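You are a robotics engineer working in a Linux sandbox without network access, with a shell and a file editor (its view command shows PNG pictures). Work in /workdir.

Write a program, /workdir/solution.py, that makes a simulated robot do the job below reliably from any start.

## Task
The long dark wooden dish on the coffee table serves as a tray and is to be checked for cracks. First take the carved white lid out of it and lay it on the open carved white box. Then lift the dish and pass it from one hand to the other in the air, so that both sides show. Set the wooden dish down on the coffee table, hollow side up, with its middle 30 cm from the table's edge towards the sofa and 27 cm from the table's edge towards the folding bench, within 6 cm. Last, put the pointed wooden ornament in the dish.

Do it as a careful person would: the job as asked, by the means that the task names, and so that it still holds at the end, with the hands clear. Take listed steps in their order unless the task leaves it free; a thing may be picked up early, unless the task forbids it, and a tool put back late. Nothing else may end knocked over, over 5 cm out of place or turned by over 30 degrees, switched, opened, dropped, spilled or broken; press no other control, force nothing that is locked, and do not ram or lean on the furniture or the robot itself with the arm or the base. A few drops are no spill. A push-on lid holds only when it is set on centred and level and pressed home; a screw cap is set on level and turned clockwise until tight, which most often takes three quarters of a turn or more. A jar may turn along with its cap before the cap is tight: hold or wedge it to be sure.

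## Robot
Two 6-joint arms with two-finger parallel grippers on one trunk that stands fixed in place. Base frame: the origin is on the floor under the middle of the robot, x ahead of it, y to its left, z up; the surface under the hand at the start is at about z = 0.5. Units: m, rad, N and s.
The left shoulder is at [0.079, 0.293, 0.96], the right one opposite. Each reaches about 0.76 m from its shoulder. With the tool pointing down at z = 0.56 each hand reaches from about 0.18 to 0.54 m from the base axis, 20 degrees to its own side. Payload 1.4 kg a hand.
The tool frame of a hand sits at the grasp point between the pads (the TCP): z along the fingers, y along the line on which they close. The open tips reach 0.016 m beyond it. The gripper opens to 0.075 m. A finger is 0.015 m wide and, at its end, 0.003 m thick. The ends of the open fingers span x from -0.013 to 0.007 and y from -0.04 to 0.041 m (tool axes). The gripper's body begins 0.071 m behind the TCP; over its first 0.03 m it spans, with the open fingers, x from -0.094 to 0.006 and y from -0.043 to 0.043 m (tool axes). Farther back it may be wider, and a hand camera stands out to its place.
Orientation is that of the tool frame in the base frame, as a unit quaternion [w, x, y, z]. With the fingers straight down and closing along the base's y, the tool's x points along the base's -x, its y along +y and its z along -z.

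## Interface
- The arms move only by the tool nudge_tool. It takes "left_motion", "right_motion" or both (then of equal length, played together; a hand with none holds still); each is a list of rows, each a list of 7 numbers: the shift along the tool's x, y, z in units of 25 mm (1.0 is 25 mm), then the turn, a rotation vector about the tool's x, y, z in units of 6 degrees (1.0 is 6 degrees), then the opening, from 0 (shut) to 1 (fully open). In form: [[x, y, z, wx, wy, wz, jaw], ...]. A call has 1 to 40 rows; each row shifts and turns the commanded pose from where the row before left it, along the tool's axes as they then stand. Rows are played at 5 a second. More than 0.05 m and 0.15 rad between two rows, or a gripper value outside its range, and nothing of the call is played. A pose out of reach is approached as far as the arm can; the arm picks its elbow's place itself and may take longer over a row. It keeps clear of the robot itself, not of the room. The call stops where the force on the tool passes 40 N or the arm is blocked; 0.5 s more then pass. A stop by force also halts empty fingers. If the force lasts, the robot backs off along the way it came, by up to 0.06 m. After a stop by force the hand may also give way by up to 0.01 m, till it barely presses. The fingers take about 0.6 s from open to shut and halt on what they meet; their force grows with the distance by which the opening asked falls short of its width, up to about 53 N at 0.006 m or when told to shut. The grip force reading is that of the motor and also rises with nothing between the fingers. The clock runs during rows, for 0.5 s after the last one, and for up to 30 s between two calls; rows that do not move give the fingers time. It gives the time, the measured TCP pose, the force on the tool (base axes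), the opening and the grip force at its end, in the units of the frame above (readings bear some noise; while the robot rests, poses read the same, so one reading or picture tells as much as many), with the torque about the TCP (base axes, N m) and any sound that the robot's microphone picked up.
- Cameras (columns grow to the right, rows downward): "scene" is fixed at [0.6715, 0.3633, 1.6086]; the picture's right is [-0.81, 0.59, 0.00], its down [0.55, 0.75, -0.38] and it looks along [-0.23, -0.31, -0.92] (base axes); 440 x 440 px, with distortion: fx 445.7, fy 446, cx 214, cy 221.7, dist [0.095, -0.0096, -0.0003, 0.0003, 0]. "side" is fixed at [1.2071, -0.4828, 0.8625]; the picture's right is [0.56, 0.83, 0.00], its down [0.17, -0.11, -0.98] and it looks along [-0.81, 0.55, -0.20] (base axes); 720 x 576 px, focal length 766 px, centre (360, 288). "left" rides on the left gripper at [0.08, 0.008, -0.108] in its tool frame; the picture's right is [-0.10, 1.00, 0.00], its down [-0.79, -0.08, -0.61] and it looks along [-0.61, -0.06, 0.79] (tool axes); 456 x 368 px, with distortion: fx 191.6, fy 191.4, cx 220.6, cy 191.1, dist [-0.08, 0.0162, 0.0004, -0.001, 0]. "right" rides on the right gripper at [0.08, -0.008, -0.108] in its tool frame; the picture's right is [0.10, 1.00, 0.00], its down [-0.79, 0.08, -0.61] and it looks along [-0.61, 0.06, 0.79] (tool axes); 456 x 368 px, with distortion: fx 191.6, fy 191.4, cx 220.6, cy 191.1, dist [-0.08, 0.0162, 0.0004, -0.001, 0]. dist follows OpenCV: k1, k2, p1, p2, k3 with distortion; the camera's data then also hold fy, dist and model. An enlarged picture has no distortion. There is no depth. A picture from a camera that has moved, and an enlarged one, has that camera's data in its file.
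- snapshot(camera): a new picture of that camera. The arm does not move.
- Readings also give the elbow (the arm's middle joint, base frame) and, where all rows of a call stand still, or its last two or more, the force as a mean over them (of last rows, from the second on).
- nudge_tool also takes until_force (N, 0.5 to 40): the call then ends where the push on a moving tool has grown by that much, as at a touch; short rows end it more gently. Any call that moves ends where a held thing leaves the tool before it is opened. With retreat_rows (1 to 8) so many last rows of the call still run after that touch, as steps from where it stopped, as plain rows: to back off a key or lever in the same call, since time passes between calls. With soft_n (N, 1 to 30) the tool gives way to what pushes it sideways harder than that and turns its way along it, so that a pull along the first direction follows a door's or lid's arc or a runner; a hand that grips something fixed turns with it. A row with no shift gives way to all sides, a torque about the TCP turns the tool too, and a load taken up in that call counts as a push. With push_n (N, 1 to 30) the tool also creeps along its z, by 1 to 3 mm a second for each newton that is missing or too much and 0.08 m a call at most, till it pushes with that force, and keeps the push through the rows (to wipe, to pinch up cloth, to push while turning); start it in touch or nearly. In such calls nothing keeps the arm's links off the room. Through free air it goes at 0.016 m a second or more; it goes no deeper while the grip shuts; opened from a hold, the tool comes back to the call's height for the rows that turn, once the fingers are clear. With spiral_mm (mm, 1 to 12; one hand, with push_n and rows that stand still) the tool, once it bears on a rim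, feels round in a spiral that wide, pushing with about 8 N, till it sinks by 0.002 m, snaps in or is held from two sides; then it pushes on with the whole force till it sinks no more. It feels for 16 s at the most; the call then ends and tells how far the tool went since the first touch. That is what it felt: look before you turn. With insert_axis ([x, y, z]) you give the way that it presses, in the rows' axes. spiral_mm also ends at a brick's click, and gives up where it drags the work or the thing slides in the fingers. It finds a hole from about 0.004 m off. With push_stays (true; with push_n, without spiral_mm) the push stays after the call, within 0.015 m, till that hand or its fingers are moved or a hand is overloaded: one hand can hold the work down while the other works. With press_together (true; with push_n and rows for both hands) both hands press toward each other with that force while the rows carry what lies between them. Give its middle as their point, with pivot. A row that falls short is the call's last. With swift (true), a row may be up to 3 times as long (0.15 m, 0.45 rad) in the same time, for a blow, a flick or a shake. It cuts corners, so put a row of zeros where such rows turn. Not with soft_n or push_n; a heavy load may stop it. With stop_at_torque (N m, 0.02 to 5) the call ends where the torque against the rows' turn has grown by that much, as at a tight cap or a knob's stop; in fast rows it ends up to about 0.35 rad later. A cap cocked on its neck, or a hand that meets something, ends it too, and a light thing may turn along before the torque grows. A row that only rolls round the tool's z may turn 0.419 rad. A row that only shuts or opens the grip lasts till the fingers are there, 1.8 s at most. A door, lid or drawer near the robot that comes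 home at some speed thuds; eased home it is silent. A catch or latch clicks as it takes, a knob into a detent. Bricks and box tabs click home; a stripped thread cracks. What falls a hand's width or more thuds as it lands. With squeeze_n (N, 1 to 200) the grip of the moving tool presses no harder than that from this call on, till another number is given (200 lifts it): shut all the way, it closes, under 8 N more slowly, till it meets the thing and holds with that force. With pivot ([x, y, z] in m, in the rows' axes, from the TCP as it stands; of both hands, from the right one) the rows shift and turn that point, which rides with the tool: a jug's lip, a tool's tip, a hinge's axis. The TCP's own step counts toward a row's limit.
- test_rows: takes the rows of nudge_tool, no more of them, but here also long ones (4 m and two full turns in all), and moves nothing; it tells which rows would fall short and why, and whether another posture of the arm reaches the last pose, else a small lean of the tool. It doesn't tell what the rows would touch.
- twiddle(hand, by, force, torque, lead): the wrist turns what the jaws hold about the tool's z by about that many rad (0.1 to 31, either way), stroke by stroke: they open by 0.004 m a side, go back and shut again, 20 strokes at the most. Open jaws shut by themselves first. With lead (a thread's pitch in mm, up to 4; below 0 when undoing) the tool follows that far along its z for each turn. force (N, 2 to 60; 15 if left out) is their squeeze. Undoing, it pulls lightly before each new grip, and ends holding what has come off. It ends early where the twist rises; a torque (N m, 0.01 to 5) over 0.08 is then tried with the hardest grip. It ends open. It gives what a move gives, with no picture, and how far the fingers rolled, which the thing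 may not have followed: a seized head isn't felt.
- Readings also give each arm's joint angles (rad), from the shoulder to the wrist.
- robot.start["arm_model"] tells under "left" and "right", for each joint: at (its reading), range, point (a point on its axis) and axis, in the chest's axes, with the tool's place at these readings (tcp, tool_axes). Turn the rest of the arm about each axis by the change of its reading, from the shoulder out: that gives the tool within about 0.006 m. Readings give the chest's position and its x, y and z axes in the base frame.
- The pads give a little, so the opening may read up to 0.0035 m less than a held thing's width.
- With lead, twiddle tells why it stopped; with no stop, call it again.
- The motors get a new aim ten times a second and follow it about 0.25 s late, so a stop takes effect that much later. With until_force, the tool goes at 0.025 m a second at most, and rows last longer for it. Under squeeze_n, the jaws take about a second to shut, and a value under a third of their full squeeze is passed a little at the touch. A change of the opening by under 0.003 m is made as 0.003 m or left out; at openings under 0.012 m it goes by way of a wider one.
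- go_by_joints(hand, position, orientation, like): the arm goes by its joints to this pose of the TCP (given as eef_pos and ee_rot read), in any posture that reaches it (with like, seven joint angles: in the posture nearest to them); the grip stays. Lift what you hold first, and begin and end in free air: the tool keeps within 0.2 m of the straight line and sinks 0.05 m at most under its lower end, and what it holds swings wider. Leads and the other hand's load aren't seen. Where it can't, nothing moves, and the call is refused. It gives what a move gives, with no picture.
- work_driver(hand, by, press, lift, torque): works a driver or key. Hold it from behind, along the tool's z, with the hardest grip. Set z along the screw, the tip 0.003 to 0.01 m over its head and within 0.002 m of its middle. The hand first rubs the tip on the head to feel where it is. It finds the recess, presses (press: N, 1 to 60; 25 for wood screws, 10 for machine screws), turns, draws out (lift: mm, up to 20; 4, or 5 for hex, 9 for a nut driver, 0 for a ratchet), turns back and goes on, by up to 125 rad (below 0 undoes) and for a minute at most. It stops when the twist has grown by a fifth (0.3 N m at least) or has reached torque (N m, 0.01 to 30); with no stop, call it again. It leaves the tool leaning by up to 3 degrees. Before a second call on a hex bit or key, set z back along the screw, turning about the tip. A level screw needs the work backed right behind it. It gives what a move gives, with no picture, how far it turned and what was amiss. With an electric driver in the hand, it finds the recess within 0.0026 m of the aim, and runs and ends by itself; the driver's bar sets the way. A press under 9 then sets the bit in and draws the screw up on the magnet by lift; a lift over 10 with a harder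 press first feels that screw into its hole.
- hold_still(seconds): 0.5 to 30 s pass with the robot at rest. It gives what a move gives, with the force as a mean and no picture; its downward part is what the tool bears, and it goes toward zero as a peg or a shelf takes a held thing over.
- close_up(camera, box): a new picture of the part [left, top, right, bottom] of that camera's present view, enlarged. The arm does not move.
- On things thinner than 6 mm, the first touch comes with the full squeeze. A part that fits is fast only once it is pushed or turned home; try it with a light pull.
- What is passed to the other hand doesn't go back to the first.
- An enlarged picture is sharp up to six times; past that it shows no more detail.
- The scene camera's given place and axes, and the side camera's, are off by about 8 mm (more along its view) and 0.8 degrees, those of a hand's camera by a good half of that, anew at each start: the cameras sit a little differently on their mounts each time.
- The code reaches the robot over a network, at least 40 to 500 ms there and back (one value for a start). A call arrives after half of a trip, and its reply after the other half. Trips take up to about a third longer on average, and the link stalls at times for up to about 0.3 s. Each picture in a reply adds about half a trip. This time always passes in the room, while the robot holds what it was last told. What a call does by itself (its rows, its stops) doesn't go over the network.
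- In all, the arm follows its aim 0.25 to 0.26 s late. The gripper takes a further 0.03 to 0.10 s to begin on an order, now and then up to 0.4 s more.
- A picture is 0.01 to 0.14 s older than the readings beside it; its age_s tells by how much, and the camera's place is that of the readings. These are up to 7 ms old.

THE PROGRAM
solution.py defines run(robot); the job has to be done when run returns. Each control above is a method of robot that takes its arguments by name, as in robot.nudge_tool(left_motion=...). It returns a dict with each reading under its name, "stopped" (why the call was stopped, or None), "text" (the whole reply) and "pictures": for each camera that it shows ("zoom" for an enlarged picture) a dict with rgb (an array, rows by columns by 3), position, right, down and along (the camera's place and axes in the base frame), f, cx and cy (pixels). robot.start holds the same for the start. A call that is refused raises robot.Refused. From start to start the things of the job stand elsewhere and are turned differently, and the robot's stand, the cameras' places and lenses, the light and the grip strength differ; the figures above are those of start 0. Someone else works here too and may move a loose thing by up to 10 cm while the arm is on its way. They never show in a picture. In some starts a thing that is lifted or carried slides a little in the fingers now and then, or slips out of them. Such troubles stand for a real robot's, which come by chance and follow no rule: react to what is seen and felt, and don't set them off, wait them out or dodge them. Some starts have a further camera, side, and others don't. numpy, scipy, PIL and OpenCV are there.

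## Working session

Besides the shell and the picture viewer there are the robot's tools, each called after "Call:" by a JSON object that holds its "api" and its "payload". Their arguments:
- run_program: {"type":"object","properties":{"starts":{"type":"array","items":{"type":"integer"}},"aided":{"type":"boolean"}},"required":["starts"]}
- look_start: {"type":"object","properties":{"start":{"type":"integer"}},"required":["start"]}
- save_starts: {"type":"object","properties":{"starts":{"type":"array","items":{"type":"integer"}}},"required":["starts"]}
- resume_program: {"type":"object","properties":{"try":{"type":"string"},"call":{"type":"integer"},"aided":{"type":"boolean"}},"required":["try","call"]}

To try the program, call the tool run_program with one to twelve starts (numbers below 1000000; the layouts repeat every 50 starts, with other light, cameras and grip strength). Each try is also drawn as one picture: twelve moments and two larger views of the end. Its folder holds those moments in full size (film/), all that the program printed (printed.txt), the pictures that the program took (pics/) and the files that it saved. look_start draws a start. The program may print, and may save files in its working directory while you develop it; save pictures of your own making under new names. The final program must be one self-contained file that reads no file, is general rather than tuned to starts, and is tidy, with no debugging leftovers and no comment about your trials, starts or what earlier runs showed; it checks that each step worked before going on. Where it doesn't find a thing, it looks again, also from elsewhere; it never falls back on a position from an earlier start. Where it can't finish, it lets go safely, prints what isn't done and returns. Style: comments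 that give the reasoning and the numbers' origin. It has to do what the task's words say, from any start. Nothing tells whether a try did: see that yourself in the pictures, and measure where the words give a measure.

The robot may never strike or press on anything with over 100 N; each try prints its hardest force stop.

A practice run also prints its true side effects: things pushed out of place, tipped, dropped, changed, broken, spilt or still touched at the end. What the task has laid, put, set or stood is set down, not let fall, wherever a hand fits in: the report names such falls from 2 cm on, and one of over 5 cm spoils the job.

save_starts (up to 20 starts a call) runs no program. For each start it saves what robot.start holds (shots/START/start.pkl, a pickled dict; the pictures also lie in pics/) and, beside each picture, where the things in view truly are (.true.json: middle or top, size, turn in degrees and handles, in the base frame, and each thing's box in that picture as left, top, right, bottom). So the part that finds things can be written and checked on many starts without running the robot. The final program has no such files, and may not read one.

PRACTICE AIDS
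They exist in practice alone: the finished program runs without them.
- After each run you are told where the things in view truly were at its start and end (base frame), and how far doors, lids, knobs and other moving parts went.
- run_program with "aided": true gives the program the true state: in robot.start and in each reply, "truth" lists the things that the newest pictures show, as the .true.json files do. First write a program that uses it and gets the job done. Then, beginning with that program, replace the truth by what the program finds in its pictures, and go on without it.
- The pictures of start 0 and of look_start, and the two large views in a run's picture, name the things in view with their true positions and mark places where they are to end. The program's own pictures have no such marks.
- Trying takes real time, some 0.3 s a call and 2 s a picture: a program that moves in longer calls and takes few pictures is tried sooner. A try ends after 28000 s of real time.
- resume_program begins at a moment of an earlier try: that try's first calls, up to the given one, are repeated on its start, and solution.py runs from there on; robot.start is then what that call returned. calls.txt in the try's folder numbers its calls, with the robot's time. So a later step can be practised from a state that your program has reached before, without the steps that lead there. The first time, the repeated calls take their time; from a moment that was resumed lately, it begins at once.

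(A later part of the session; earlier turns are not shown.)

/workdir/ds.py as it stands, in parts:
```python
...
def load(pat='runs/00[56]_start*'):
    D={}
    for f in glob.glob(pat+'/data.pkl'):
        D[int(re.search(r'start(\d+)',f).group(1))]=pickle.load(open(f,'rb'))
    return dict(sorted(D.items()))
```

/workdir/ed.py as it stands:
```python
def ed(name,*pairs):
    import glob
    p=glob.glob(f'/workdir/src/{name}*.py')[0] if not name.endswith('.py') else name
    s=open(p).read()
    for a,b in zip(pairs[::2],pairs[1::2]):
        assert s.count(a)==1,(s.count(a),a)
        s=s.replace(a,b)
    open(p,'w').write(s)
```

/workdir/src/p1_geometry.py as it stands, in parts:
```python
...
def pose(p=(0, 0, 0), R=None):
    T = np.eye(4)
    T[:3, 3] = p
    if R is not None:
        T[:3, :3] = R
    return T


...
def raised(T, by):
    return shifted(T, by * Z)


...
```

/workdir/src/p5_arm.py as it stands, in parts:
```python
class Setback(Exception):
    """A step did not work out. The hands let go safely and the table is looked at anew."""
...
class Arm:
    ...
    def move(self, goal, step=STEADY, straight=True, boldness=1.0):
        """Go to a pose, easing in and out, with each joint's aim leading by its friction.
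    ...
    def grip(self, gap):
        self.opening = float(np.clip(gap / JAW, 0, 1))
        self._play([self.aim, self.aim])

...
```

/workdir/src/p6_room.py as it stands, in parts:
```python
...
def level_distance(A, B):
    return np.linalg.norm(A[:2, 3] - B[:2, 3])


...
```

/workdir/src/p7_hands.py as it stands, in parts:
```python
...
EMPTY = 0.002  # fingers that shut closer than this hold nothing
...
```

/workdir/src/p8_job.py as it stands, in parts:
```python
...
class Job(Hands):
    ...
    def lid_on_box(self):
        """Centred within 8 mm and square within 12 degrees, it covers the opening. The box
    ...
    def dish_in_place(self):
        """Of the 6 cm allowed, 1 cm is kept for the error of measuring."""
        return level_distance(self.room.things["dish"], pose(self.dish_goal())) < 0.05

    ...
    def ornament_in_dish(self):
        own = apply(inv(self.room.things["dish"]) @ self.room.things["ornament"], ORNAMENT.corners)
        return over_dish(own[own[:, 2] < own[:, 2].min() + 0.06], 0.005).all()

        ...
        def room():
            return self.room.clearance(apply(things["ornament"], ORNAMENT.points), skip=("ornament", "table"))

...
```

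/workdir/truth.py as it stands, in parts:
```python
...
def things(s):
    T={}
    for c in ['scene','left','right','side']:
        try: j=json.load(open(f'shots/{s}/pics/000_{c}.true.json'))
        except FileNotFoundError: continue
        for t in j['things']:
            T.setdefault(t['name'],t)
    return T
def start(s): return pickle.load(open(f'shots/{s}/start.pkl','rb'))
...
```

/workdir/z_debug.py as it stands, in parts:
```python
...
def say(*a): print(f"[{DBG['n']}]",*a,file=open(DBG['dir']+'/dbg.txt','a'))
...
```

Call:
{"api": "run_program", "payload": {"starts": [352,356,357,359,361,363,365,368,371,376,380,387]}}

```text
start 352: the program ran to its end; ended at 233 s after 135 calls; force stops 0; side effects: none; picture: runs/052_start352/film.png
truly, at the start (base frame, m): carved lid middle [0.495, -0.125, 0.535], turned -90.0 degrees; carved box middle [0.395, 0.101, 0.541], turned -79.0 degrees; wooden dish middle [0.495, -0.125, 0.546], turned -120.0 degrees; coffee table top [0.42, 0.38, 0.5], turned -90.0 degrees; wooden ornament middle [0.565, 0.184, 0.571], turned -172.0 degrees; glass lid middle [0.364, -0.03, 0.628], turned -90.0 degrees; jar candle middle [0.364, -0.03, 0.562], turned 148.0 degrees; glass coaster middle [0.397, 0.101, 0.526], turned -80.0 degrees; glass coaster middle [0.397, 0.102, 0.521], turned -81.0 degrees; glass coaster middle [0.397, 0.101, 0.516], turned -80.0 degrees; glass coaster middle [0.397, 0.102, 0.511], turned -82.0 degrees; coaster stand middle [0.397, 0.102, 0.523], turned -81.0 degrees
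truly, at the end (base frame, m): carved lid middle [0.395, 0.099, 0.557], turned -80.0 degrees; carved box middle [0.395, 0.1, 0.541], turned -79.0 degrees; wooden dish middle [0.434, 0.372, 0.546], turned -131.0 degrees; coffee table top [0.42, 0.38, 0.5], turned -90.0 degrees; wooden ornament middle [0.433, 0.375, 0.6], turned 140.0 degrees
Done.

start 356: the program ran to its end; ended at 287 s after 133 calls; force stops 0; side effects: none; picture: runs/052_start356/film.png
truly, at the start (base frame, m): carved lid middle [0.495, -0.175, 0.535], turned -90.0 degrees; carved box middle [0.395, 0.051, 0.541], turned -79.0 degrees; wooden dish middle [0.495, -0.175, 0.546], turned -120.0 degrees; coffee table top [0.42, 0.33, 0.5], turned -90.0 degrees; wooden ornament middle [0.569, 0.128, 0.571], turned 79.0 degrees; glass lid middle [0.364, -0.08, 0.628], turned -90.0 degrees; jar candle middle [0.364, -0.08, 0.562], turned 148.0 degrees; glass coaster middle [0.397, 0.051, 0.526], turned -80.0 degrees; glass coaster middle [0.397, 0.052, 0.521], turned -81.0 degrees; glass coaster middle [0.397, 0.051, 0.516], turned -80.0 degrees; glass coaster middle [0.397, 0.052, 0.511], turned -82.0 degrees; coaster stand middle [0.397, 0.052, 0.523], turned -81.0 degrees
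truly, at the end (base frame, m): carved lid middle [0.393, 0.05, 0.557], turned -79.0 degrees; carved box middle [0.395, 0.051, 0.541], turned -79.0 degrees; wooden dish middle [0.438, 0.333, 0.546], turned -27.0 degrees; coffee table top [0.42, 0.33, 0.5], turned -90.0 degrees; wooden ornament middle [0.441, 0.336, 0.6], turned 48.0 degrees
Done.

start 357: the program ran to its end; ended at 226 s after 130 calls; force stops 0; side effects: none; picture: runs/052_start357/film.png
truly, at the start (base frame, m): carved lid middle [0.495, -0.175, 0.535], turned -90.0 degrees; carved box middle [0.395, 0.051, 0.541], turned -79.0 degrees; wooden dish middle [0.495, -0.175, 0.546], turned -120.0 degrees; coffee table top [0.42, 0.33, 0.5], turned -90.0 degrees; wooden ornament middle [0.606, 0.092, 0.571], turned 34.0 degrees; glass lid middle [0.364, -0.08, 0.628], turned -90.0 degrees; jar candle middle [0.364, -0.08, 0.562], turned 148.0 degrees; glass coaster middle [0.397, 0.051, 0.526], turned -80.0 degrees; glass coaster middle [0.397, 0.052, 0.521], turned -81.0 degrees; glass coaster middle [0.397, 0.051, 0.516], turned -80.0 degrees; glass coaster middle [0.397, 0.052, 0.511], turned -82.0 degrees; coaster stand middle [0.397, 0.052, 0.523], turned -81.0 degrees
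truly, at the end (base frame, m): carved lid middle [0.395, 0.052, 0.556], turned -79.0 degrees; carved box middle [0.395, 0.051, 0.541], turned -79.0 degrees; wooden dish middle [0.431, 0.317, 0.546], turned -124.0 degrees; coffee table top [0.42, 0.33, 0.5], turned -90.0 degrees; wooden ornament middle [0.427, 0.307, 0.599], turned 164.0 degrees
Setback: the left arm was stopped: out of reach
Done.

start 359: the program ran to its end; ended at 275 s after 133 calls; force stops 0; side effects: none; picture: runs/052_start359/film.png
truly, at the start (base frame, m): carved lid middle [0.495, -0.175, 0.535], turned -90.0 degrees; carved box middle [0.395, 0.051, 0.541], turned -79.0 degrees; wooden dish middle [0.495, -0.175, 0.546], turned -120.0 degrees; coffee table top [0.42, 0.33, 0.5], turned -90.0 degrees; wooden ornament middle [0.5, 0.174, 0.571], turned 19.0 degrees; glass lid middle [0.364, -0.08, 0.628], turned -90.0 degrees; jar candle middle [0.364, -0.08, 0.562], turned 148.0 degrees; glass coaster middle [0.397, 0.051, 0.526], turned -80.0 degrees; glass coaster middle [0.397, 0.052, 0.521], turned -81.0 degrees; glass coaster middle [0.397, 0.051, 0.516], turned -80.0 degrees; glass coaster middle [0.397, 0.052, 0.511], turned -82.0 degrees; coaster stand middle [0.397, 0.052, 0.523], turned -81.0 degrees
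truly, at the end (base frame, m): carved lid middle [0.394, 0.05, 0.556], turned -79.0 degrees; carved box middle [0.395, 0.051, 0.541], turned -79.0 degrees; wooden dish middle [0.456, 0.332, 0.546], turned -135.0 degrees; coffee table top [0.42, 0.33, 0.5], turned -90.0 degrees; wooden ornament middle [0.459, 0.332, 0.6], turned -44.0 degrees
Done.

start 361: the program ran to its end; ended at 551 s after 168 calls; force stops 0; side effects: burl ornament was dropped, not set down; wooden ornament was let fall 10 cm into its place; picture: runs/052_start361/film.png
truly, at the start (base frame, m): carved lid middle [0.495, -0.225, 0.535], turned -90.0 degrees; carved box middle [0.395, 0.001, 0.541], turned -79.0 degrees; wooden dish middle [0.495, -0.225, 0.546], turned -120.0 degrees; coffee table top [0.42, 0.28, 0.5], turned -90.0 degrees; wooden ornament middle [0.606, 0.027, 0.571], turned -4.0 degrees; glass lid middle [0.364, -0.13, 0.628], turned -90.0 degrees; glass coaster middle [0.397, 0.001, 0.526], turned -80.0 degrees; glass coaster middle [0.397, 0.002, 0.521], turned -81.0 degrees; glass coaster middle [0.397, 0.001, 0.516], turned -80.0 degrees; glass coaster middle [0.397, 0.002, 0.511], turned -82.0 degrees; coaster stand middle [0.397, 0.002, 0.523], turned -81.0 degrees; jar candle middle [0.364, -0.13, 0.562], turned 148.0 degrees
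truly, at the end (base frame, m): carved lid middle [0.394, 0.001, 0.556], turned -79.0 degrees; carved box middle [0.395, 0.001, 0.541], turned -79.0 degrees; wooden dish middle [0.439, 0.283, 0.546], turned -39.0 degrees; coffee table top [0.42, 0.28, 0.5], turned -90.0 degrees; wooden ornament middle [0.689, 0.157, 0.515], turned -73.0 degrees
Setback: the left arm was stopped: stopped in row 7 (left hand): the held thing left the tool; the commanded pose is now the measured one
Setback: the ornament lies out of reach
Setback: the ornament lies out of reach
Setback: the ornament lies out of reach
Setback: the ornament lies out of reach
Setback: the ornament lies out of reach
Setback: the ornament lies out of reach
Setback: the ornament lies out of reach
Setback: the ornament is not seen where it was
Setback: the ornament lies out of reach
Setback: the ornament lies out of reach
Setback: the ornament lies out of reach
Setback: the ornament lies out of reach
Not done: the ornament is not in the dish

start 363: the program ran to its end; ended at 258 s after 128 calls; force stops 0; side effects: none; picture: runs/052_start363/film.png
truly, at the start (base frame, m): carved lid middle [0.495, -0.175, 0.535], turned -90.0 degrees; carved box middle [0.395, 0.051, 0.541], turned -79.0 degrees; wooden dish middle [0.495, -0.175, 0.546], turned -120.0 degrees; coffee table top [0.42, 0.33, 0.5], turned -90.0 degrees; wooden ornament middle [0.506, 0.231, 0.571], turned -80.0 degrees; glass lid middle [0.364, -0.08, 0.628], turned -90.0 degrees; jar candle middle [0.364, -0.08, 0.562], turned 148.0 degrees; glass coaster middle [0.397, 0.051, 0.526], turned -80.0 degrees; glass coaster middle [0.397, 0.052, 0.521], turned -81.0 degrees; glass coaster middle [0.397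, 0.051, 0.516], turned -80.0 degrees; glass coaster middle [0.397, 0.052, 0.511], turned -82.0 degrees; coaster stand middle [0.397, 0.052, 0.523], turned -81.0 degrees
truly, at the end (base frame, m): carved lid middle [0.394, 0.051, 0.556], turned -79.0 degrees; carved box middle [0.395, 0.051, 0.541], turned -79.0 degrees; wooden dish middle [0.437, 0.334, 0.546], turned -144.0 degrees; coffee table top [0.42, 0.33, 0.5], turned -90.0 degrees; wooden ornament middle [0.438, 0.331, 0.6], turned -54.0 degrees
Done.

start 365: the program ran to its end; ended at 221 s after 131 calls; force stops 0; side effects: none; picture: runs/052_start365/film.png
truly, at the start (base frame, m): carved lid middle [0.495, -0.175, 0.535], turned -90.0 degrees; carved box middle [0.395, 0.051, 0.541], turned -79.0 degrees; wooden dish middle [0.495, -0.175, 0.546], turned -120.0 degrees; coffee table top [0.42, 0.33, 0.5], turned -90.0 degrees; wooden ornament middle [0.49, 0.214, 0.571], turned 43.0 degrees; glass lid middle [0.364, -0.08, 0.628], turned -90.0 degrees; jar candle middle [0.364, -0.08, 0.562], turned 148.0 degrees; glass coaster middle [0.397, 0.051, 0.526], turned -80.0 degrees; glass coaster middle [0.397, 0.052, 0.521], turned -81.0 degrees; glass coaster middle [0.397, 0.051, 0.516], turned -80.0 degrees; glass coaster middle [0.397, 0.052, 0.511], turned -82.0 degrees; coaster stand middle [0.397, 0.052, 0.523], turned -81.0 degrees
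truly, at the end (base frame, m): carved lid middle [0.394, 0.05, 0.556], turned -79.0 degrees; carved box middle [0.395, 0.051, 0.541], turned -79.0 degrees; wooden dish middle [0.438, 0.314, 0.546], turned -141.0 degrees; coffee table top [0.42, 0.33, 0.5], turned -90.0 degrees; wooden ornament middle [0.441, 0.314, 0.6], turned -48.0 degrees
Done.

start 368: the program ran to its end; ended at 256 s after 129 calls; force stops 0; side effects: none; picture: runs/052_start368/film.png
truly, at the start (base frame, m): carved lid middle [0.495, -0.225, 0.535], turned -90.0 degrees; carved box middle [0.395, 0.001, 0.541], turned -79.0 degrees; wooden dish middle [0.495, -0.225, 0.546], turned -120.0 degrees; coffee table top [0.42, 0.28, 0.5], turned -90.0 degrees; wooden ornament middle [0.626, 0.119, 0.571], turned 11.0 degrees; glass lid middle [0.364, -0.13, 0.628], turned -90.0 degrees; jar candle middle [0.364, -0.13, 0.562], turned 148.0 degrees; glass coaster middle [0.397, 0.001, 0.526], turned -80.0 degrees; glass coaster middle [0.397, 0.002, 0.521], turned -81.0 degrees; glass coaster middle [0.397, 0.001, 0.516], turned -80.0 degrees; glass coaster middle [0.397, 0.002, 0.511], turned -82.0 degrees; coaster stand middle [0.397, 0.002, 0.523], turned -81.0 degrees
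truly, at the end (base frame, m): carved lid middle [0.394, -0.001, 0.557], turned -79.0 degrees; carved box middle [0.395, 0.001, 0.541], turned -79.0 degrees; wooden dish middle [0.43, 0.274, 0.546], turned -144.0 degrees; coffee table top [0.42, 0.28, 0.5], turned -90.0 degrees; wooden ornament middle [0.433, 0.275, 0.6], turned -53.0 degrees
Done.

start 371: the program ran to its end; ended at 207 s after 122 calls; force stops 0; side effects: none; picture: runs/052_start371/film.png
truly, at the start (base frame, m): carved lid middle [0.495, -0.175, 0.535], turned -90.0 degrees; carved box middle [0.395, 0.051, 0.541], turned -79.0 degrees; wooden dish middle [0.495, -0.175, 0.546], turned -120.0 degrees; coffee table top [0.42, 0.33, 0.5], turned -90.0 degrees; wooden ornament middle [0.6, 0.202, 0.571], turned -60.0 degrees; glass lid middle [0.364, -0.08, 0.628], turned -90.0 degrees; jar candle middle [0.364, -0.08, 0.562], turned 148.0 degrees; glass coaster middle [0.397, 0.051, 0.526], turned -80.0 degrees; glass coaster middle [0.397, 0.052, 0.521], turned -81.0 degrees; glass coaster middle [0.397, 0.051, 0.516], turned -80.0 degrees; glass coaster middle [0.397, 0.052, 0.511], turned -82.0 degrees; coaster stand middle [0.397, 0.052, 0.523], turned -81.0 degrees
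truly, at the end (base frame, m): carved lid middle [0.394, 0.052, 0.558], turned -79.0 degrees; carved box middle [0.395, 0.049, 0.541], turned -79.0 degrees; wooden dish middle [0.429, 0.322, 0.546], turned -134.0 degrees; coffee table top [0.42, 0.33, 0.5], turned -90.0 degrees; wooden ornament middle [0.433, 0.324, 0.6], turned -44.0 degrees
Done.

start 376: the program ran to its end; ended at 243 s after 135 calls; force stops 0; side effects: none; picture: runs/052_start376/film.png
truly, at the start (base frame, m): carved lid middle [0.495, -0.175, 0.535], turned -90.0 degrees; carved box middle [0.395, 0.051, 0.541], turned -79.0 degrees; wooden dish middle [0.495, -0.175, 0.546], turned -120.0 degrees; coffee table top [0.42, 0.33, 0.5], turned -90.0 degrees; wooden ornament middle [0.55, 0.089, 0.571], turned -14.0 degrees; glass lid middle [0.364, -0.08, 0.628], turned -90.0 degrees; jar candle middle [0.364, -0.08, 0.562], turned 148.0 degrees; glass coaster middle [0.397, 0.051, 0.526], turned -80.0 degrees; glass coaster middle [0.397, 0.052, 0.521], turned -81.0 degrees; glass coaster middle [0.397, 0.051, 0.516], turned -80.0 degrees; glass coaster middle [0.397, 0.052, 0.511], turned -82.0 degrees; coaster stand middle [0.397, 0.052, 0.523], turned -81.0 degrees
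truly, at the end (base frame, m): carved lid middle [0.394, 0.052, 0.556], turned -79.0 degrees; carved box middle [0.395, 0.051, 0.541], turned -79.0 degrees; wooden dish middle [0.434, 0.323, 0.546], turned -144.0 degrees; coffee table top [0.42, 0.33, 0.5], turned -90.0 degrees; wooden ornament middle [0.44, 0.323, 0.6], turned -53.0 degrees
Done.

start 380: the program ran to its end; ended at 282 s after 139 calls; force stops 0; side effects: none; picture: runs/052_start380/film.png
truly, at the start (base frame, m): carved lid middle [0.545, -0.175, 0.535], turned -90.0 degrees; carved box middle [0.445, 0.051, 0.541], turned -79.0 degrees; wooden dish middle [0.545, -0.175, 0.546], turned -120.0 degrees; coffee table top [0.47, 0.33, 0.5], turned -90.0 degrees; wooden ornament middle [0.626, 0.206, 0.571], turned 107.0 degrees; glass lid middle [0.414, -0.08, 0.628], turned -90.0 degrees; jar candle middle [0.414, -0.08, 0.562], turned 148.0 degrees; glass coaster middle [0.447, 0.051, 0.526], turned -80.0 degrees; glass coaster middle [0.447, 0.052, 0.521], turned -81.0 degrees; glass coaster middle [0.447, 0.051, 0.516], turned -80.0 degrees; glass coaster middle [0.447, 0.052, 0.511], turned -82.0 degrees; coaster stand middle [0.447, 0.052, 0.523], turned -81.0 degrees
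truly, at the end (base frame, m): carved lid middle [0.443, 0.048, 0.559], turned -79.0 degrees; carved box middle [0.445, 0.051, 0.541], turned -79.0 degrees; wooden dish middle [0.49, 0.315, 0.546], turned -141.0 degrees; coffee table top [0.47, 0.33, 0.5], turned -90.0 degrees; wooden ornament middle [0.491, 0.317, 0.6], turned 130.0 degrees
Done.

start 387: the program ran to its end; ended at 273 s after 129 calls; force stops 0; side effects: none; picture: runs/052_start387/film.png
truly, at the start (base frame, m): carved lid middle [0.495, -0.225, 0.535], turned -90.0 degrees; carved box middle [0.395, 0.001, 0.541], turned -79.0 degrees; wooden dish middle [0.495, -0.225, 0.546], turned -120.0 degrees; coffee table top [0.42, 0.28, 0.5], turned -90.0 degrees; wooden ornament middle [0.536, 0.104, 0.571], turned 0.0 degrees; glass lid middle [0.364, -0.13, 0.628], turned -90.0 degrees; jar candle middle [0.364, -0.13, 0.562], turned 148.0 degrees; glass coaster middle [0.397, 0.001, 0.526], turned -80.0 degrees; glass coaster middle [0.397, 0.002, 0.521], turned -81.0 degrees; glass coaster middle [0.397, 0.001, 0.516], turned -80.0 degrees; glass coaster middle [0.397, 0.002, 0.511], turned -82.0 degrees; coaster stand middle [0.397, 0.002, 0.523], turned -81.0 degrees
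truly, at the end (base frame, m): carved lid middle [0.394, 0.001, 0.556], turned -79.0 degrees; carved box middle [0.395, 0.001, 0.541], turned -79.0 degrees; wooden dish middle [0.456, 0.272, 0.546], turned -141.0 degrees; coffee table top [0.42, 0.28, 0.5], turned -90.0 degrees; wooden ornament middle [0.46, 0.273, 0.6], turned -49.0 degrees
Done.
```

View /workdir/runs/052_start361/film.png

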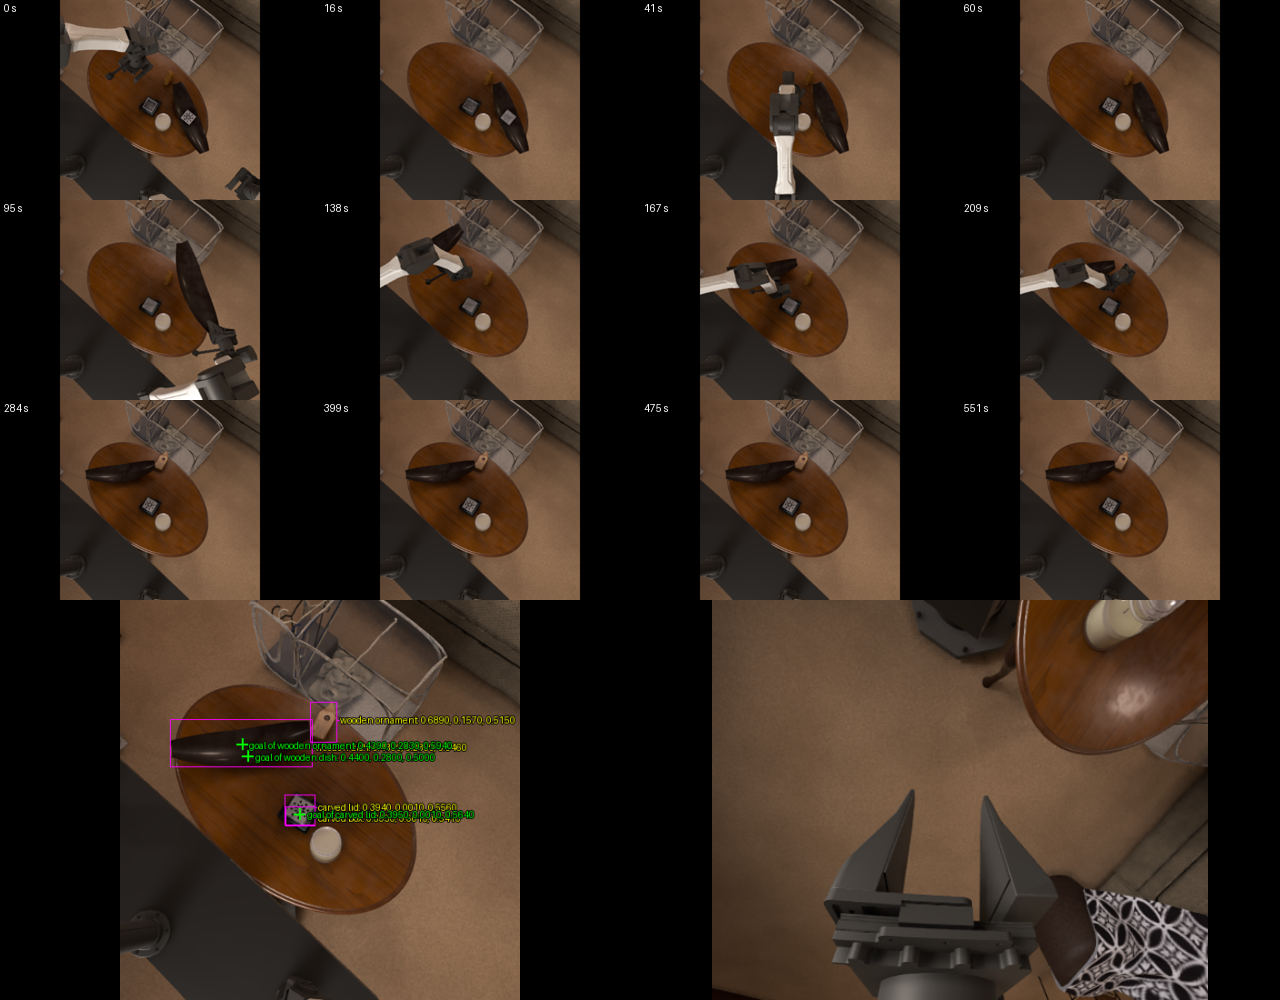

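```bash
cd /workdir; ls runs/052_start361 runs/052_start361/pics | head -80; sed -n 100,135p runs/052_start361/calls.txt | cut -c1-260
```

```text
runs/052_start361:
calls.txt
film
film.png
pics
printed.txt
solution.py

runs/052_start361/pics:
000_left.json
000_left.png
000_right.json
000_right.png
000_scene.json
000_scene.png
000_side.json
000_side.png
004_zoom.json
004_zoom.png
005_zoom.json
005_zoom.png
006_scene.json
006_scene.png
007_scene.json
007_scene.png
008_zoom.json
008_zoom.png
009_zoom.json
009_zoom.png
010_zoom.json
010_zoom.png
011_zoom.json
011_zoom.png
015_zoom.json
015_zoom.png
018_zoom.json
018_zoom.png
025_zoom.json
025_zoom.png
031_zoom.json
031_zoom.png
033_zoom.json
033_zoom.png
044_scene.json
044_scene.png
045_zoom.json
045_zoom.png
046_zoom.json
046_zoom.png
047_zoom.json
047_zoom.png
051_zoom.json
051_zoom.png
054_zoom.json
054_zoom.png
060_zoom.json
060_zoom.png
063_zoom.json
063_zoom.png
069_zoom.json
069_zoom.png
071_zoom.json
071_zoom.png
082_zoom.json
082_zoom.png
088_zoom.json
088_zoom.png
090_zoom.json
090_zoom.png
114_scene.json
114_scene.png
115_zoom.json
115_zoom.png
116_zoom.json
116_zoom.png
117_zoom.json
117_zoom.png
122_zoom.json
122_zoom.png
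124_zoom.json
100 199.6 s close_up
101 202.3 s nudge_tool
102 202.5 s close_up
103 204.4 s nudge_tool
104 207.5 s nudge_tool
105 208.9 s nudge_tool
106 210.8 s nudge_tool
107 211.0 s close_up
108 214.2 s nudge_tool
109 215.1 s nudge_tool
110 219.0 s nudge_tool
111 225.5 s nudge_tool
112 225.7 s snapshot
113 226.1 s close_up
114 226.6 s close_up
115 227.1 s close_up
116 255.4 s snapshot
117 255.7 s close_up
118 256.4 s close_up
119 256.9 s close_up
120 284.4 s snapshot
121 284.7 s close_up
122 285.2 s close_up
123 285.7 s close_up
124 312.6 s snapshot
125 312.9 s close_up
126 313.4 s close_up
127 314.0 s close_up
128 344.0 s snapshot
129 344.3 s close_up
130 344.8 s close_up
131 345.4 s close_up
132 372.4 s snapshot
133 372.7 s close_up
134 373.2 s close_up
135 373.8 s close_up
```

```bash
cd /workdir && cat runs/052_start357/calls.txt | awk '{printf "%s %s %s | ", $1,$2,$4} END {print ""}'; ls runs/052_start357/film runs/052_start361/film; ls runs/052_start361/pics | grep png | tr '\n' ' '; cat x1.py; cat xlib.py; cat src/z_debug.py
```

```text
1 4.0 nudge_tool | 2 7.6 nudge_tool | 3 7.6 close_up | 4 7.8 close_up | 5 7.9 snapshot | 6 8.1 snapshot | 7 8.9 close_up | 8 9.4 close_up | 9 9.8 close_up | 10 10.0 close_up | 11 13.9 nudge_tool | 12 18.3 nudge_tool | 13 18.3 close_up | 14 20.3 nudge_tool | 15 20.3 close_up | 16 21.9 nudge_tool | 17 23.3 nudge_tool | 18 24.8 nudge_tool | 19 27.3 nudge_tool | 20 27.4 close_up | 21 30.3 nudge_tool | 22 34.0 nudge_tool | 23 35.8 nudge_tool | 24 35.9 close_up | 25 37.5 nudge_tool | 26 37.6 close_up | 27 39.2 nudge_tool | 28 40.4 nudge_tool | 29 42.5 nudge_tool | 30 43.8 nudge_tool | 31 46.3 nudge_tool | 32 48.2 nudge_tool | 33 54.6 nudge_tool | 34 55.9 nudge_tool | 35 56.0 snapshot | 36 56.1 close_up | 37 56.4 close_up | 38 56.7 close_up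 | 39 69.1 nudge_tool | 40 72.7 nudge_tool | 41 72.8 close_up | 42 75.2 nudge_tool | 43 75.2 close_up | 44 76.9 nudge_tool | 45 79.5 nudge_tool | 46 80.6 nudge_tool | 47 83.0 nudge_tool | 48 83.0 close_up | 49 86.5 nudge_tool | 50 86.5 close_up | 51 88.2 nudge_tool | 52 89.1 nudge_tool | 53 95.7 nudge_tool | 54 95.8 close_up | 55 98.1 nudge_tool | 56 98.2 close_up | 57 100.0 nudge_tool | 58 102.6 nudge_tool | 59 103.8 nudge_tool | 60 104.7 nudge_tool | 61 105.7 nudge_tool | 62 109.3 nudge_tool | 63 110.7 nudge_tool | 64 114.4 nudge_tool | 65 114.5 close_up | 66 122.8 nudge_tool | 67 128.1 nudge_tool | 68 133.0 nudge_tool | 69 133.1 close_up | 70 136.3 nudge_tool | 71 137.1 nudge_tool | 72 140.1 nudge_tool | 73 142.4 nudge_tool | 74 142.5 close_up | 75 143.7 nudge_tool | 76 144.9 nudge_tool | 77 146.0 nudge_tool | 78 147.2 nudge_tool | 79 148.4 nudge_tool | 80 149.5 nudge_tool | 81 150.7 nudge_tool | 82 151.9 nudge_tool | 83 153.0 nudge_tool | 84 154.2 nudge_tool | 85 155.3 nudge_tool | 86 156.5 nudge_tool | 87 157.3 nudge_tool | 88 158.2 nudge_tool | 89 159.2 nudge_tool | 90 162.8 nudge_tool | 91 164.2 nudge_tool | 92 167.3 nudge_tool | 93 167.4 snapshot | 94 167.5 close_up | 95 167.8 close_up | 96 168.1 close_up | 97 172.5 nudge_tool | 98 178.5 nudge_tool | 99 178.6 close_up | 100 181.3 nudge_tool | 101 181.3 close_up | 102 183.2 nudge_tool | 103 185.9 nudge_tool | 104 187.4 nudge_tool | 105 189.2 nudge_tool | 106 189.2 close_up | 107 191.1 nudge_tool | 108 199.2 nudge_tool | 109 199.3 close_up | 110 199.8 close_up | 111 202.1 nudge_tool | 112 203.5 nudge_tool | 113 204.5 nudge_tool | 114 205.4 nudge_tool | 115 206.6 nudge_tool | 116 207.8 nudge_tool | 117 208.9 nudge_tool | 118 210.1 nudge_tool | 119 211.3 nudge_tool | 120 212.0 nudge_tool | 121 213.0 nudge_tool | 122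 213.8 nudge_tool | 123 217.3 nudge_tool | 124 219.2 nudge_tool | 125 223.8 nudge_tool | 126 225.1 nudge_tool | 127 225.2 snapshot | 128 225.3 close_up | 129 225.6 close_up | 130 225.9 close_up | 
runs/052_start357/film:
00_0s.png
01_8s.png
02_27s.png
03_46s.png
04_69s.png
05_86s.png
06_103s.png
07_133s.png
08_157s.png
09_179s.png
10_210s.png
11_226s.png

runs/052_start361/film:
00_0s.png
01_16s.png
02_41s.png
03_60s.png
04_95s.png
05_138s.png
06_167s.png
07_209s.png
08_284s.png
09_399s.png
10_475s.png
11_551s.png
000_left.png 000_right.png 000_scene.png 000_side.png 004_zoom.png 005_zoom.png 006_scene.png 007_scene.png 008_zoom.png 009_zoom.png 010_zoom.png 011_zoom.png 015_zoom.png 018_zoom.png 025_zoom.png 031_zoom.png 033_zoom.png 044_scene.png 045_zoom.png 046_zoom.png 047_zoom.png 051_zoom.png 054_zoom.png 060_zoom.png 063_zoom.png 069_zoom.png 071_zoom.png 082_zoom.png 088_zoom.png 090_zoom.png 114_scene.png 115_zoom.png 116_zoom.png 117_zoom.png 122_zoom.png 124_zoom.png 130_zoom.png 136_scene.png 137_zoom.png 138_zoom.png 139_zoom.png 140_scene.png 141_zoom.png 142_zoom.png 143_zoom.png 144_scene.png 145_zoom.png 146_zoom.png 147_zoom.png 148_scene.png 149_zoom.png 150_zoom.png 151_zoom.png 152_scene.png 153_zoom.png 154_zoom.png 155_zoom.png 156_scene.png 157_zoom.png 158_zoom.png 159_zoom.png 160_scene.png 161_zoom.png 162_zoom.png 163_zoom.png 164_scene.png 165_zoom.png 166_zoom.png 167_zoom.png 170_zoom.png 174_scene.png 175_zoom.png 176_zoom.png 177_zoom.png 178_scene.png 179_zoom.png 180_zoom.png 181_zoom.png 182_scene.png 183_zoom.png 184_zoom.png 185_zoom.png 186_scene.png 187_zoom.png 188_zoom.png 189_zoom.png 190_scene.png 191_zoom.png 192_zoom.png 193_zoom.png def only(job,n):
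    full=job.open_steps
    job.open_steps=lambda: [s for s in full() if s[0].__name__ in n]
    for a in job.arms: a.grip(JAW)
    return job.work()
def topple(job,which=0):
    for a in job.arms: a.grip(JAW)
    job.survey(); O=job.room.things['ornament']; arm=job.left; arm.grip(0)
    def free(s): return job.room.clearance(apply(O@pose((0,s*.07,0))@ORNAMENT_RESTS[1]@pose((0,0,0)),ORNAMENT.corners),skip=('ornament','table'))
    s=sorted((1,-1),key=free)[::-1][which]; say('topple',s,free(1),free(-1))
    p=apply(O,(0.005,0,0.105)); d=s*O[:3,1]
    R=max((turn(Z,y)@turn(Y,-t)@DOWN for t in range(0,70,10) for y in range(-40,41,20)),key=lambda R:min(arm.ease(pose(p+k*d,R)) for k in (-.06,.06))-lean(pose(R=R@DOWN))/400)
    job.travel(arm,pose(p-.06*d,R)); arm.move(pose(p+.05*d,R),GENTLE*2); arm.move(raised(arm.pose,.06)); arm.grip(JAW)
    return job.work()
def drop(job,h=0.04,stop=True):
    for a in job.arms: a.grip(JAW)
    job.survey(); real=job.travel
    def travel(arm,goal):
        if arm.load:
            arm.move(raised(arm.pose,h)); arm.load=None; arm.grip(arm.gap+0.004); arm.grip(0); raise Setback('dropped')
        real(arm,goal)
    job.travel=travel
    try: job.put_ornament()
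    except Setback as e: say(e)
    job.travel=real; job.free_hands(); job.left.grip(JAW); job.survey()
    say('best plan',max([p[0] for p in job.ornament_plans()],default=-1))
    return lean(job.room.things['ornament']) if stop else job.work()
def go(job,rounds=5):
    for a in job.arms: a.grip(JAW)
    real=job.survey; n=[0]
    def survey():
        n[0]+=1
        if n[0]>rounds: raise KeyError('enough')
        real()
    job.survey=survey
    return job.work()
SIDE=False; RESUME=('038_start202',True,lambda j:go(j,12))
def only(job,n):
    full=job.open_steps
    job.open_steps=lambda: [s for s in full() if s[0].__name__ in n]
    for a in job.arms: a.grip(JAW)
    return job.work()
def topple(job,which=0):
    for a in job.arms: a.grip(JAW)
    job.survey(); O=job.room.things['ornament']; arm=job.left; arm.grip(0)
    def free(s): return job.room.clearance(apply(O@pose((0,s*.07,0))@ORNAMENT_RESTS[1]@pose((0,0,0)),ORNAMENT.corners),skip=('ornament','table'))
    s=sorted((1,-1),key=free)[::-1][which]; say('topple',s,free(1),free(-1))
    p=apply(O,(0.005,0,0.105)); d=s*O[:3,1]
    R=max((turn(Z,y)@turn(Y,-t)@DOWN for t in range(0,70,10) for y in range(-40,41,20)),key=lambda R:min(arm.ease(pose(p+k*d,R)) for k in (-.06,.06))-lean(pose(R=R@DOWN))/400)
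    job.travel(arm,pose(p-.06*d,R)); arm.move(pose(p+.05*d,R),GENTLE*2); arm.move(raised(arm.pose,.06)); arm.grip(JAW)
    return job.work()
def drop(job,h=0.04,stop=True):
    for a in job.arms: a.grip(JAW)
    job.survey(); real=job.travel
    def travel(arm,goal):
        if arm.load:
            arm.move(raised(arm.pose,h)); arm.load=None; arm.grip(arm.gap+0.004); arm.grip(0); raise Setback('dropped')
        real(arm,goal)
    job.travel=travel
    try: job.put_ornament()
    except Setback as e: say(e)
    job.travel=real; job.free_hands(); job.left.grip(JAW); job.survey()
    say('best plan',max([p[0] for p in job.ornament_plans()],default=-1))
    return lean(job.room.things['ornament']) if stop else job.work()
def go(job,rounds=5):
    for a in job.arms: a.grip(JAW)
    real=job.survey; n=[0]
    def survey():
        n[0]+=1
        if n[0]>rounds: raise KeyError('enough')
        real()
    job.survey=survey
    return job.work()cat: src/z_debug.py: No such file or directory
```

View /workdir/runs/052_start357/film.png

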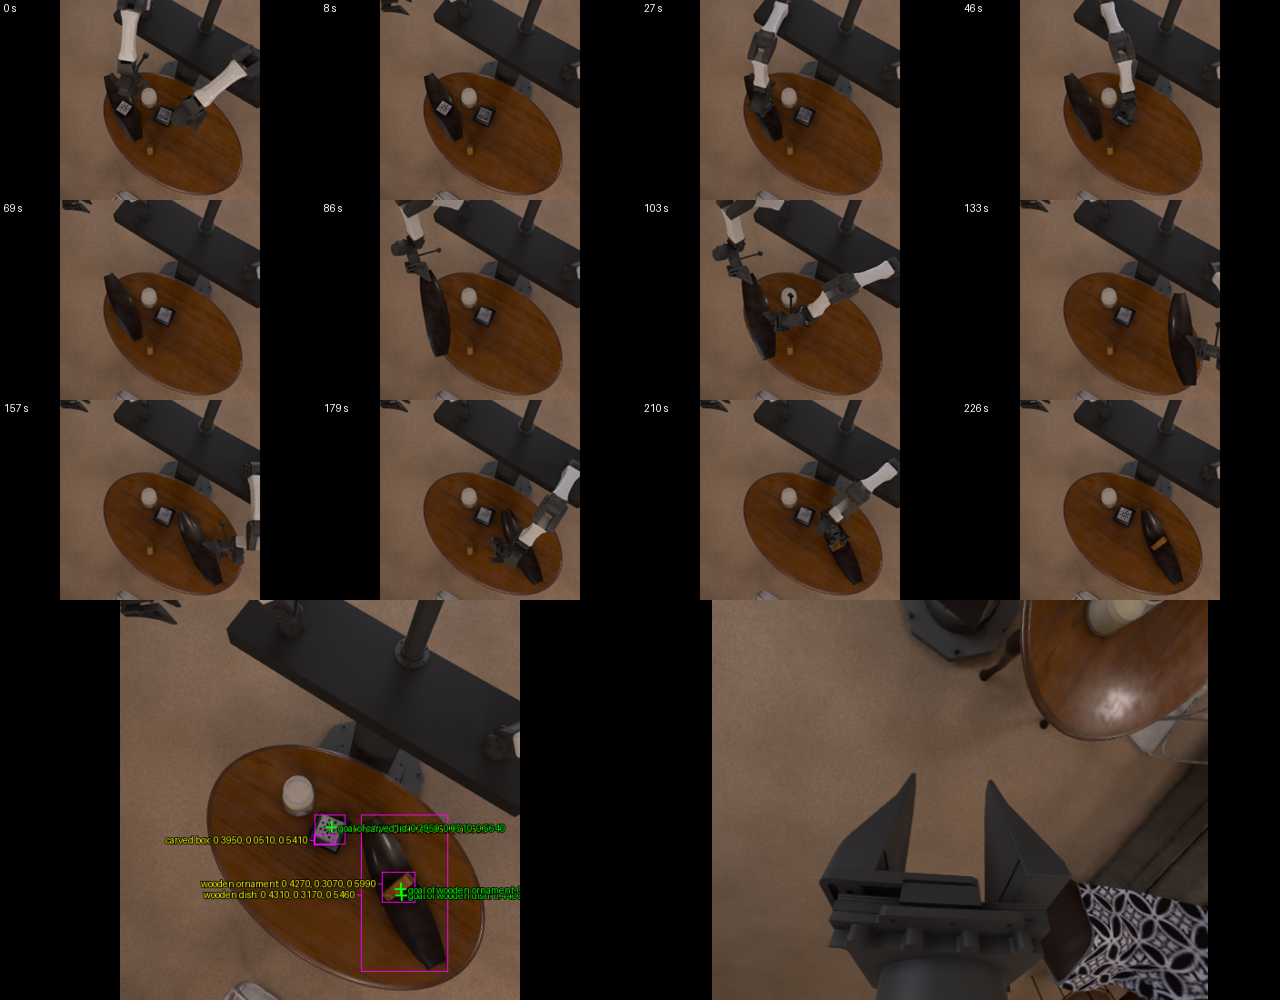

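```bash
cd /workdir && rm -rf src_052 && cp -r src src_052 && cat build.py && ls src && cat z_debug.py 2>/dev/null | head -80; cat x3.py; cat lg.sh
```

```text
import glob,sys
s=''.join(open(f).read() for f in sorted(glob.glob('src/p*.py')))
if len(sys.argv)>1:
    for f in sys.argv[2:]: s+='\n\n'+open(f).read()
    s+=open('z_debug.py').read()
else: s=''.join(l for l in s.splitlines(True) if not l.rstrip().endswith('#DBG'))
compile(s,'solution.py','exec'); open('solution.py','w').write(s)
p1_geometry.py
p2_shapes.py
p3_vision.py
p4_linkage.py
p5_arm.py
p6_room.py
p7_hands.py
p8_job.py


import pickle, traceback, os
np.set_printoptions(precision=4,suppress=True,linewidth=170)
DBG={'n':0,'truth':{},'dir':'.','t':0}
def say(*a): print(f"[{DBG['n']}]",*a,file=open(DBG['dir']+'/dbg.txt','a'))
def six(T): return np.r_[T[:3,3]*1000,np.degrees(to_rotvec(T[:3,:3]))].round(1)
VIEWS=[]
def show(v,shape,T,tag,guess=None):
    VIEWS.append((DBG['n'],tag,v.rgb.astype(np.uint8),v.camera,v.K,v.valid,T,guess))
    im=np.clip(v.rgb*(110/max(v.rgb.mean(),30))*(0.6+0.4*v.valid[...,None]),0,255).astype(np.uint8)
    for p in outline(v,shape,T)[1]: cv2.circle(im,tuple(int(a) for a in np.round(p*8)),7,(0,255,0),-1,shift=3)
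    cv2.putText(im,f"{DBG['n']} {tag}",(4,16),0,0.55,(255,255,0),1)
    cv2.imwrite(f"{DBG['dir']}/d{DBG['n']:03d}_{tag}.jpg",im[...,::-1])
def say_room(room,missing):
    say('room',*[f"{n} {(T[:3,3]*1000).round()} {heading(T):.0f}{' lean %.0f'%lean(T) if lean(T)>1.5 else ''} |" for n,T in room.things.items()],'MISSING' if missing else '',*missing)
def name_of(shape): return {id(s):n for n,s in SHAPES.items()}.get(id(shape),'table')
SIDE=globals().get("SIDE",False)
def side_view(job,p,half):
    if SIDE:
        v=job.link.picture('side'if 'side' in job.link.robot.start['pictures'] else 'scene'); show(v.aimed(p,half,half/300),DISH,pose((0,0,-9)),'side')
        for n in ('wooden dish','wooden ornament'):
            if n in DBG['truth']: t=DBG['truth'][n]; say('   TRUTH',n,t['centre'],t['yaw'],'tilt',t['tilt'])
class Recorder:
    def __init__(s,robot): s.r=robot; s.start=robot.start; s.Refused=robot.Refused; s.log=[robot.start]
    def __getattr__(s,name):
        def call(**k):
            DBG['n']+=1
            r=getattr(s.r,name)(**k); s.log.append((name,k,r))
            for t in r.get('truth',[]): DBG['truth'][t['name']]=t
            if r.get('stopped'): say('STOPPED',r['stopped'])
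            if 'sound' in r.get('text','').lower() or 'hear' in r.get('text','').lower(): say('TEXT',[l for l in r['text'].splitlines() if 'sound' in l.lower() or 'hear' in l.lower()])
            return r
        return call
_run=run
def run(robot):
    rec=Recorder(robot)
    try:
        if 'RESUME' in globals():
            rec.start=pickle.load(open('/workdir/runs/'+RESUME[0]+'/rec.pkl','rb'))[0]; rec.log=[rec.start]
            job=Job(rec); job.link.readings=rec.hold_still(seconds=.5); job.passed=job.shown=RESUME[1]
            for arm in job.arms: arm.aim=arm.read; arm.opening=min(1,arm.gap/JAW+0.002)
            import re
            m=re.search(r'room.*box \[([^]]*)\] (-?\d+)',open('/workdir/runs/'+RESUME[0]+'/dbg.txt').read())
            job.room.things['box']=on_table(*(np.array(m.group(1).split(),float)/1000),float(m.group(2)))
            if RESUME[1] or globals().get('LIDON'): job.room.things['lid']=raised(job.room.things['box'],.027)
            print(RESUME[2](job) if len(RESUME)>2 else job.work())
        else: _run(rec)
    except Exception: say(traceback.format_exc())
    say('end time',[l[2]['time'] for l in rec.log[1:] if 'time' in l[2]][-1:])
    pickle.dump(VIEWS,open(DBG['dir']+'/views.pkl','wb'))
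    if DBG['dir']=='.': pickle.dump(rec.log,open('rec.pkl','wb'))
# first landing goes to a wrong place, so that move_dish is needed
_goal=Job.dish_goal; _pass=Job.pass_dish
def pass_dish(self):
    rng=np.random.default_rng(int(abs(self.link.robot.start['left_eef_pos'][0])*1e4))
    d=.08*turn(Z,rng.uniform(60,200))@X; say('MOVED goal',d)
    self.dish_goal=lambda:_goal(self)+d
    try: _pass(self)
    finally: del self.dish_goal
Job.pass_dish=pass_dish
# lg.sh RUN [from-pattern] : compact log
for d in runs/$1*; do echo "== $d"; sed -n "/${2:-table}/,\$p" $d/dbg.txt | grep -v -E "^  |Traceback|^$|^\[[0-9]*\]   (candle|dish|box|lid|ornament) |plan score|travel" | sed -E 's/ +/ /g; s/\[ /[/g' | cut -c1-170; done
```

```bash
cd /workdir && python - <<'E'
from ed import ed
ed('p7',
'''        self.offset = np.zeros(3)  # the part of the arms' offsets that is the fixed camera's
''',
'''        self.offset = np.zeros(3)  # the part of the arms' offsets that is the fixed camera's
        self.fallen = set()  # things that have slipped out and not been set down since
''',
'''                arm.load = arm.load if arm.gap > EMPTY else None
''',
'''                if arm.gap < EMPTY:
                    self.fallen.add(arm.load.name)
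                    arm.load = None
''',
'''        self.room.things[load.name] = arm.pose @ load.held
''',
'''        self.room.things[load.name] = arm.pose @ load.held
        self.fallen.discard(load.name)
''')
ed('p8',
'''        """What the last look at the table shows to be left, in order."""
        steps = [(self.lid_on_box(), self.lay_lid, "the lid is not on the box"),
                 (self.passed, self.pass_dish, "the dish has not been passed from hand to hand"),
                 (self.dish_in_place(), self.move_dish, "the dish is not at its place"),
                 (self.ornament_in_dish(), self.put_ornament, "the ornament is not in the dish")]
        return [(step, lack) for done, step, lack in steps if not done]
''',
'''        """What the last look at the table shows to be left, in order. A thing that has fallen
        into its place may sit badly, so it is taken up again and set down."""
        steps = [("lid", self.lid_on_box(), self.lay_lid, "laid on the box"),
                 ("dish", self.passed, self.pass_dish, "passed from hand to hand"),
                 ("dish", self.dish_in_place(), self.move_dish, "set down at its place"),
                 ("ornament", self.ornament_in_dish(), self.put_ornament, "put in the dish")]
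        return [(step, f"the {name} has not been {what}") for name, done, step, what in steps
                if not done or (name in self.fallen and step != self.pass_dish)]
''')
E
cat > x4.py <<'E'
# imitates slips right over the thing's place
_lower=Job.lower; _check=Job.check_load
def slip(self,arm):
    say('IMITATED SLIP',arm.load.name); arm.grip(arm.gap+0.006); arm.grip(0); raise Setback('imitated slip of the '+arm.load.name)
DONE=set()
def check_load(self,arm):
    _check(self,arm)
    if arm.load.name=='lid' and 'lid' not in DONE and level_distance(arm.pose@arm.load.held,self.room.things['box'])<0.02:
        DONE.add('lid'); arm.move(raised(arm.pose,0.0)); slip(self,arm)
def lower(self,arm,most,short):
    if arm.load and arm.load.name=='ornament' and 'ornament' not in DONE:
        DONE.add('ornament'); h=[0.0,0.02,0.04][int(abs(self.link.robot.start['left_eef_pos'][0])*1e4)%3]; say('height',h)
        if h: arm.move(raised(arm.pose,h))
        slip(self,arm)
    _lower(self,arm,most,short)
Job.lower=lower; Job.check_load=check_load
E
python build.py dev x4.py
```

```text
(no output)
```

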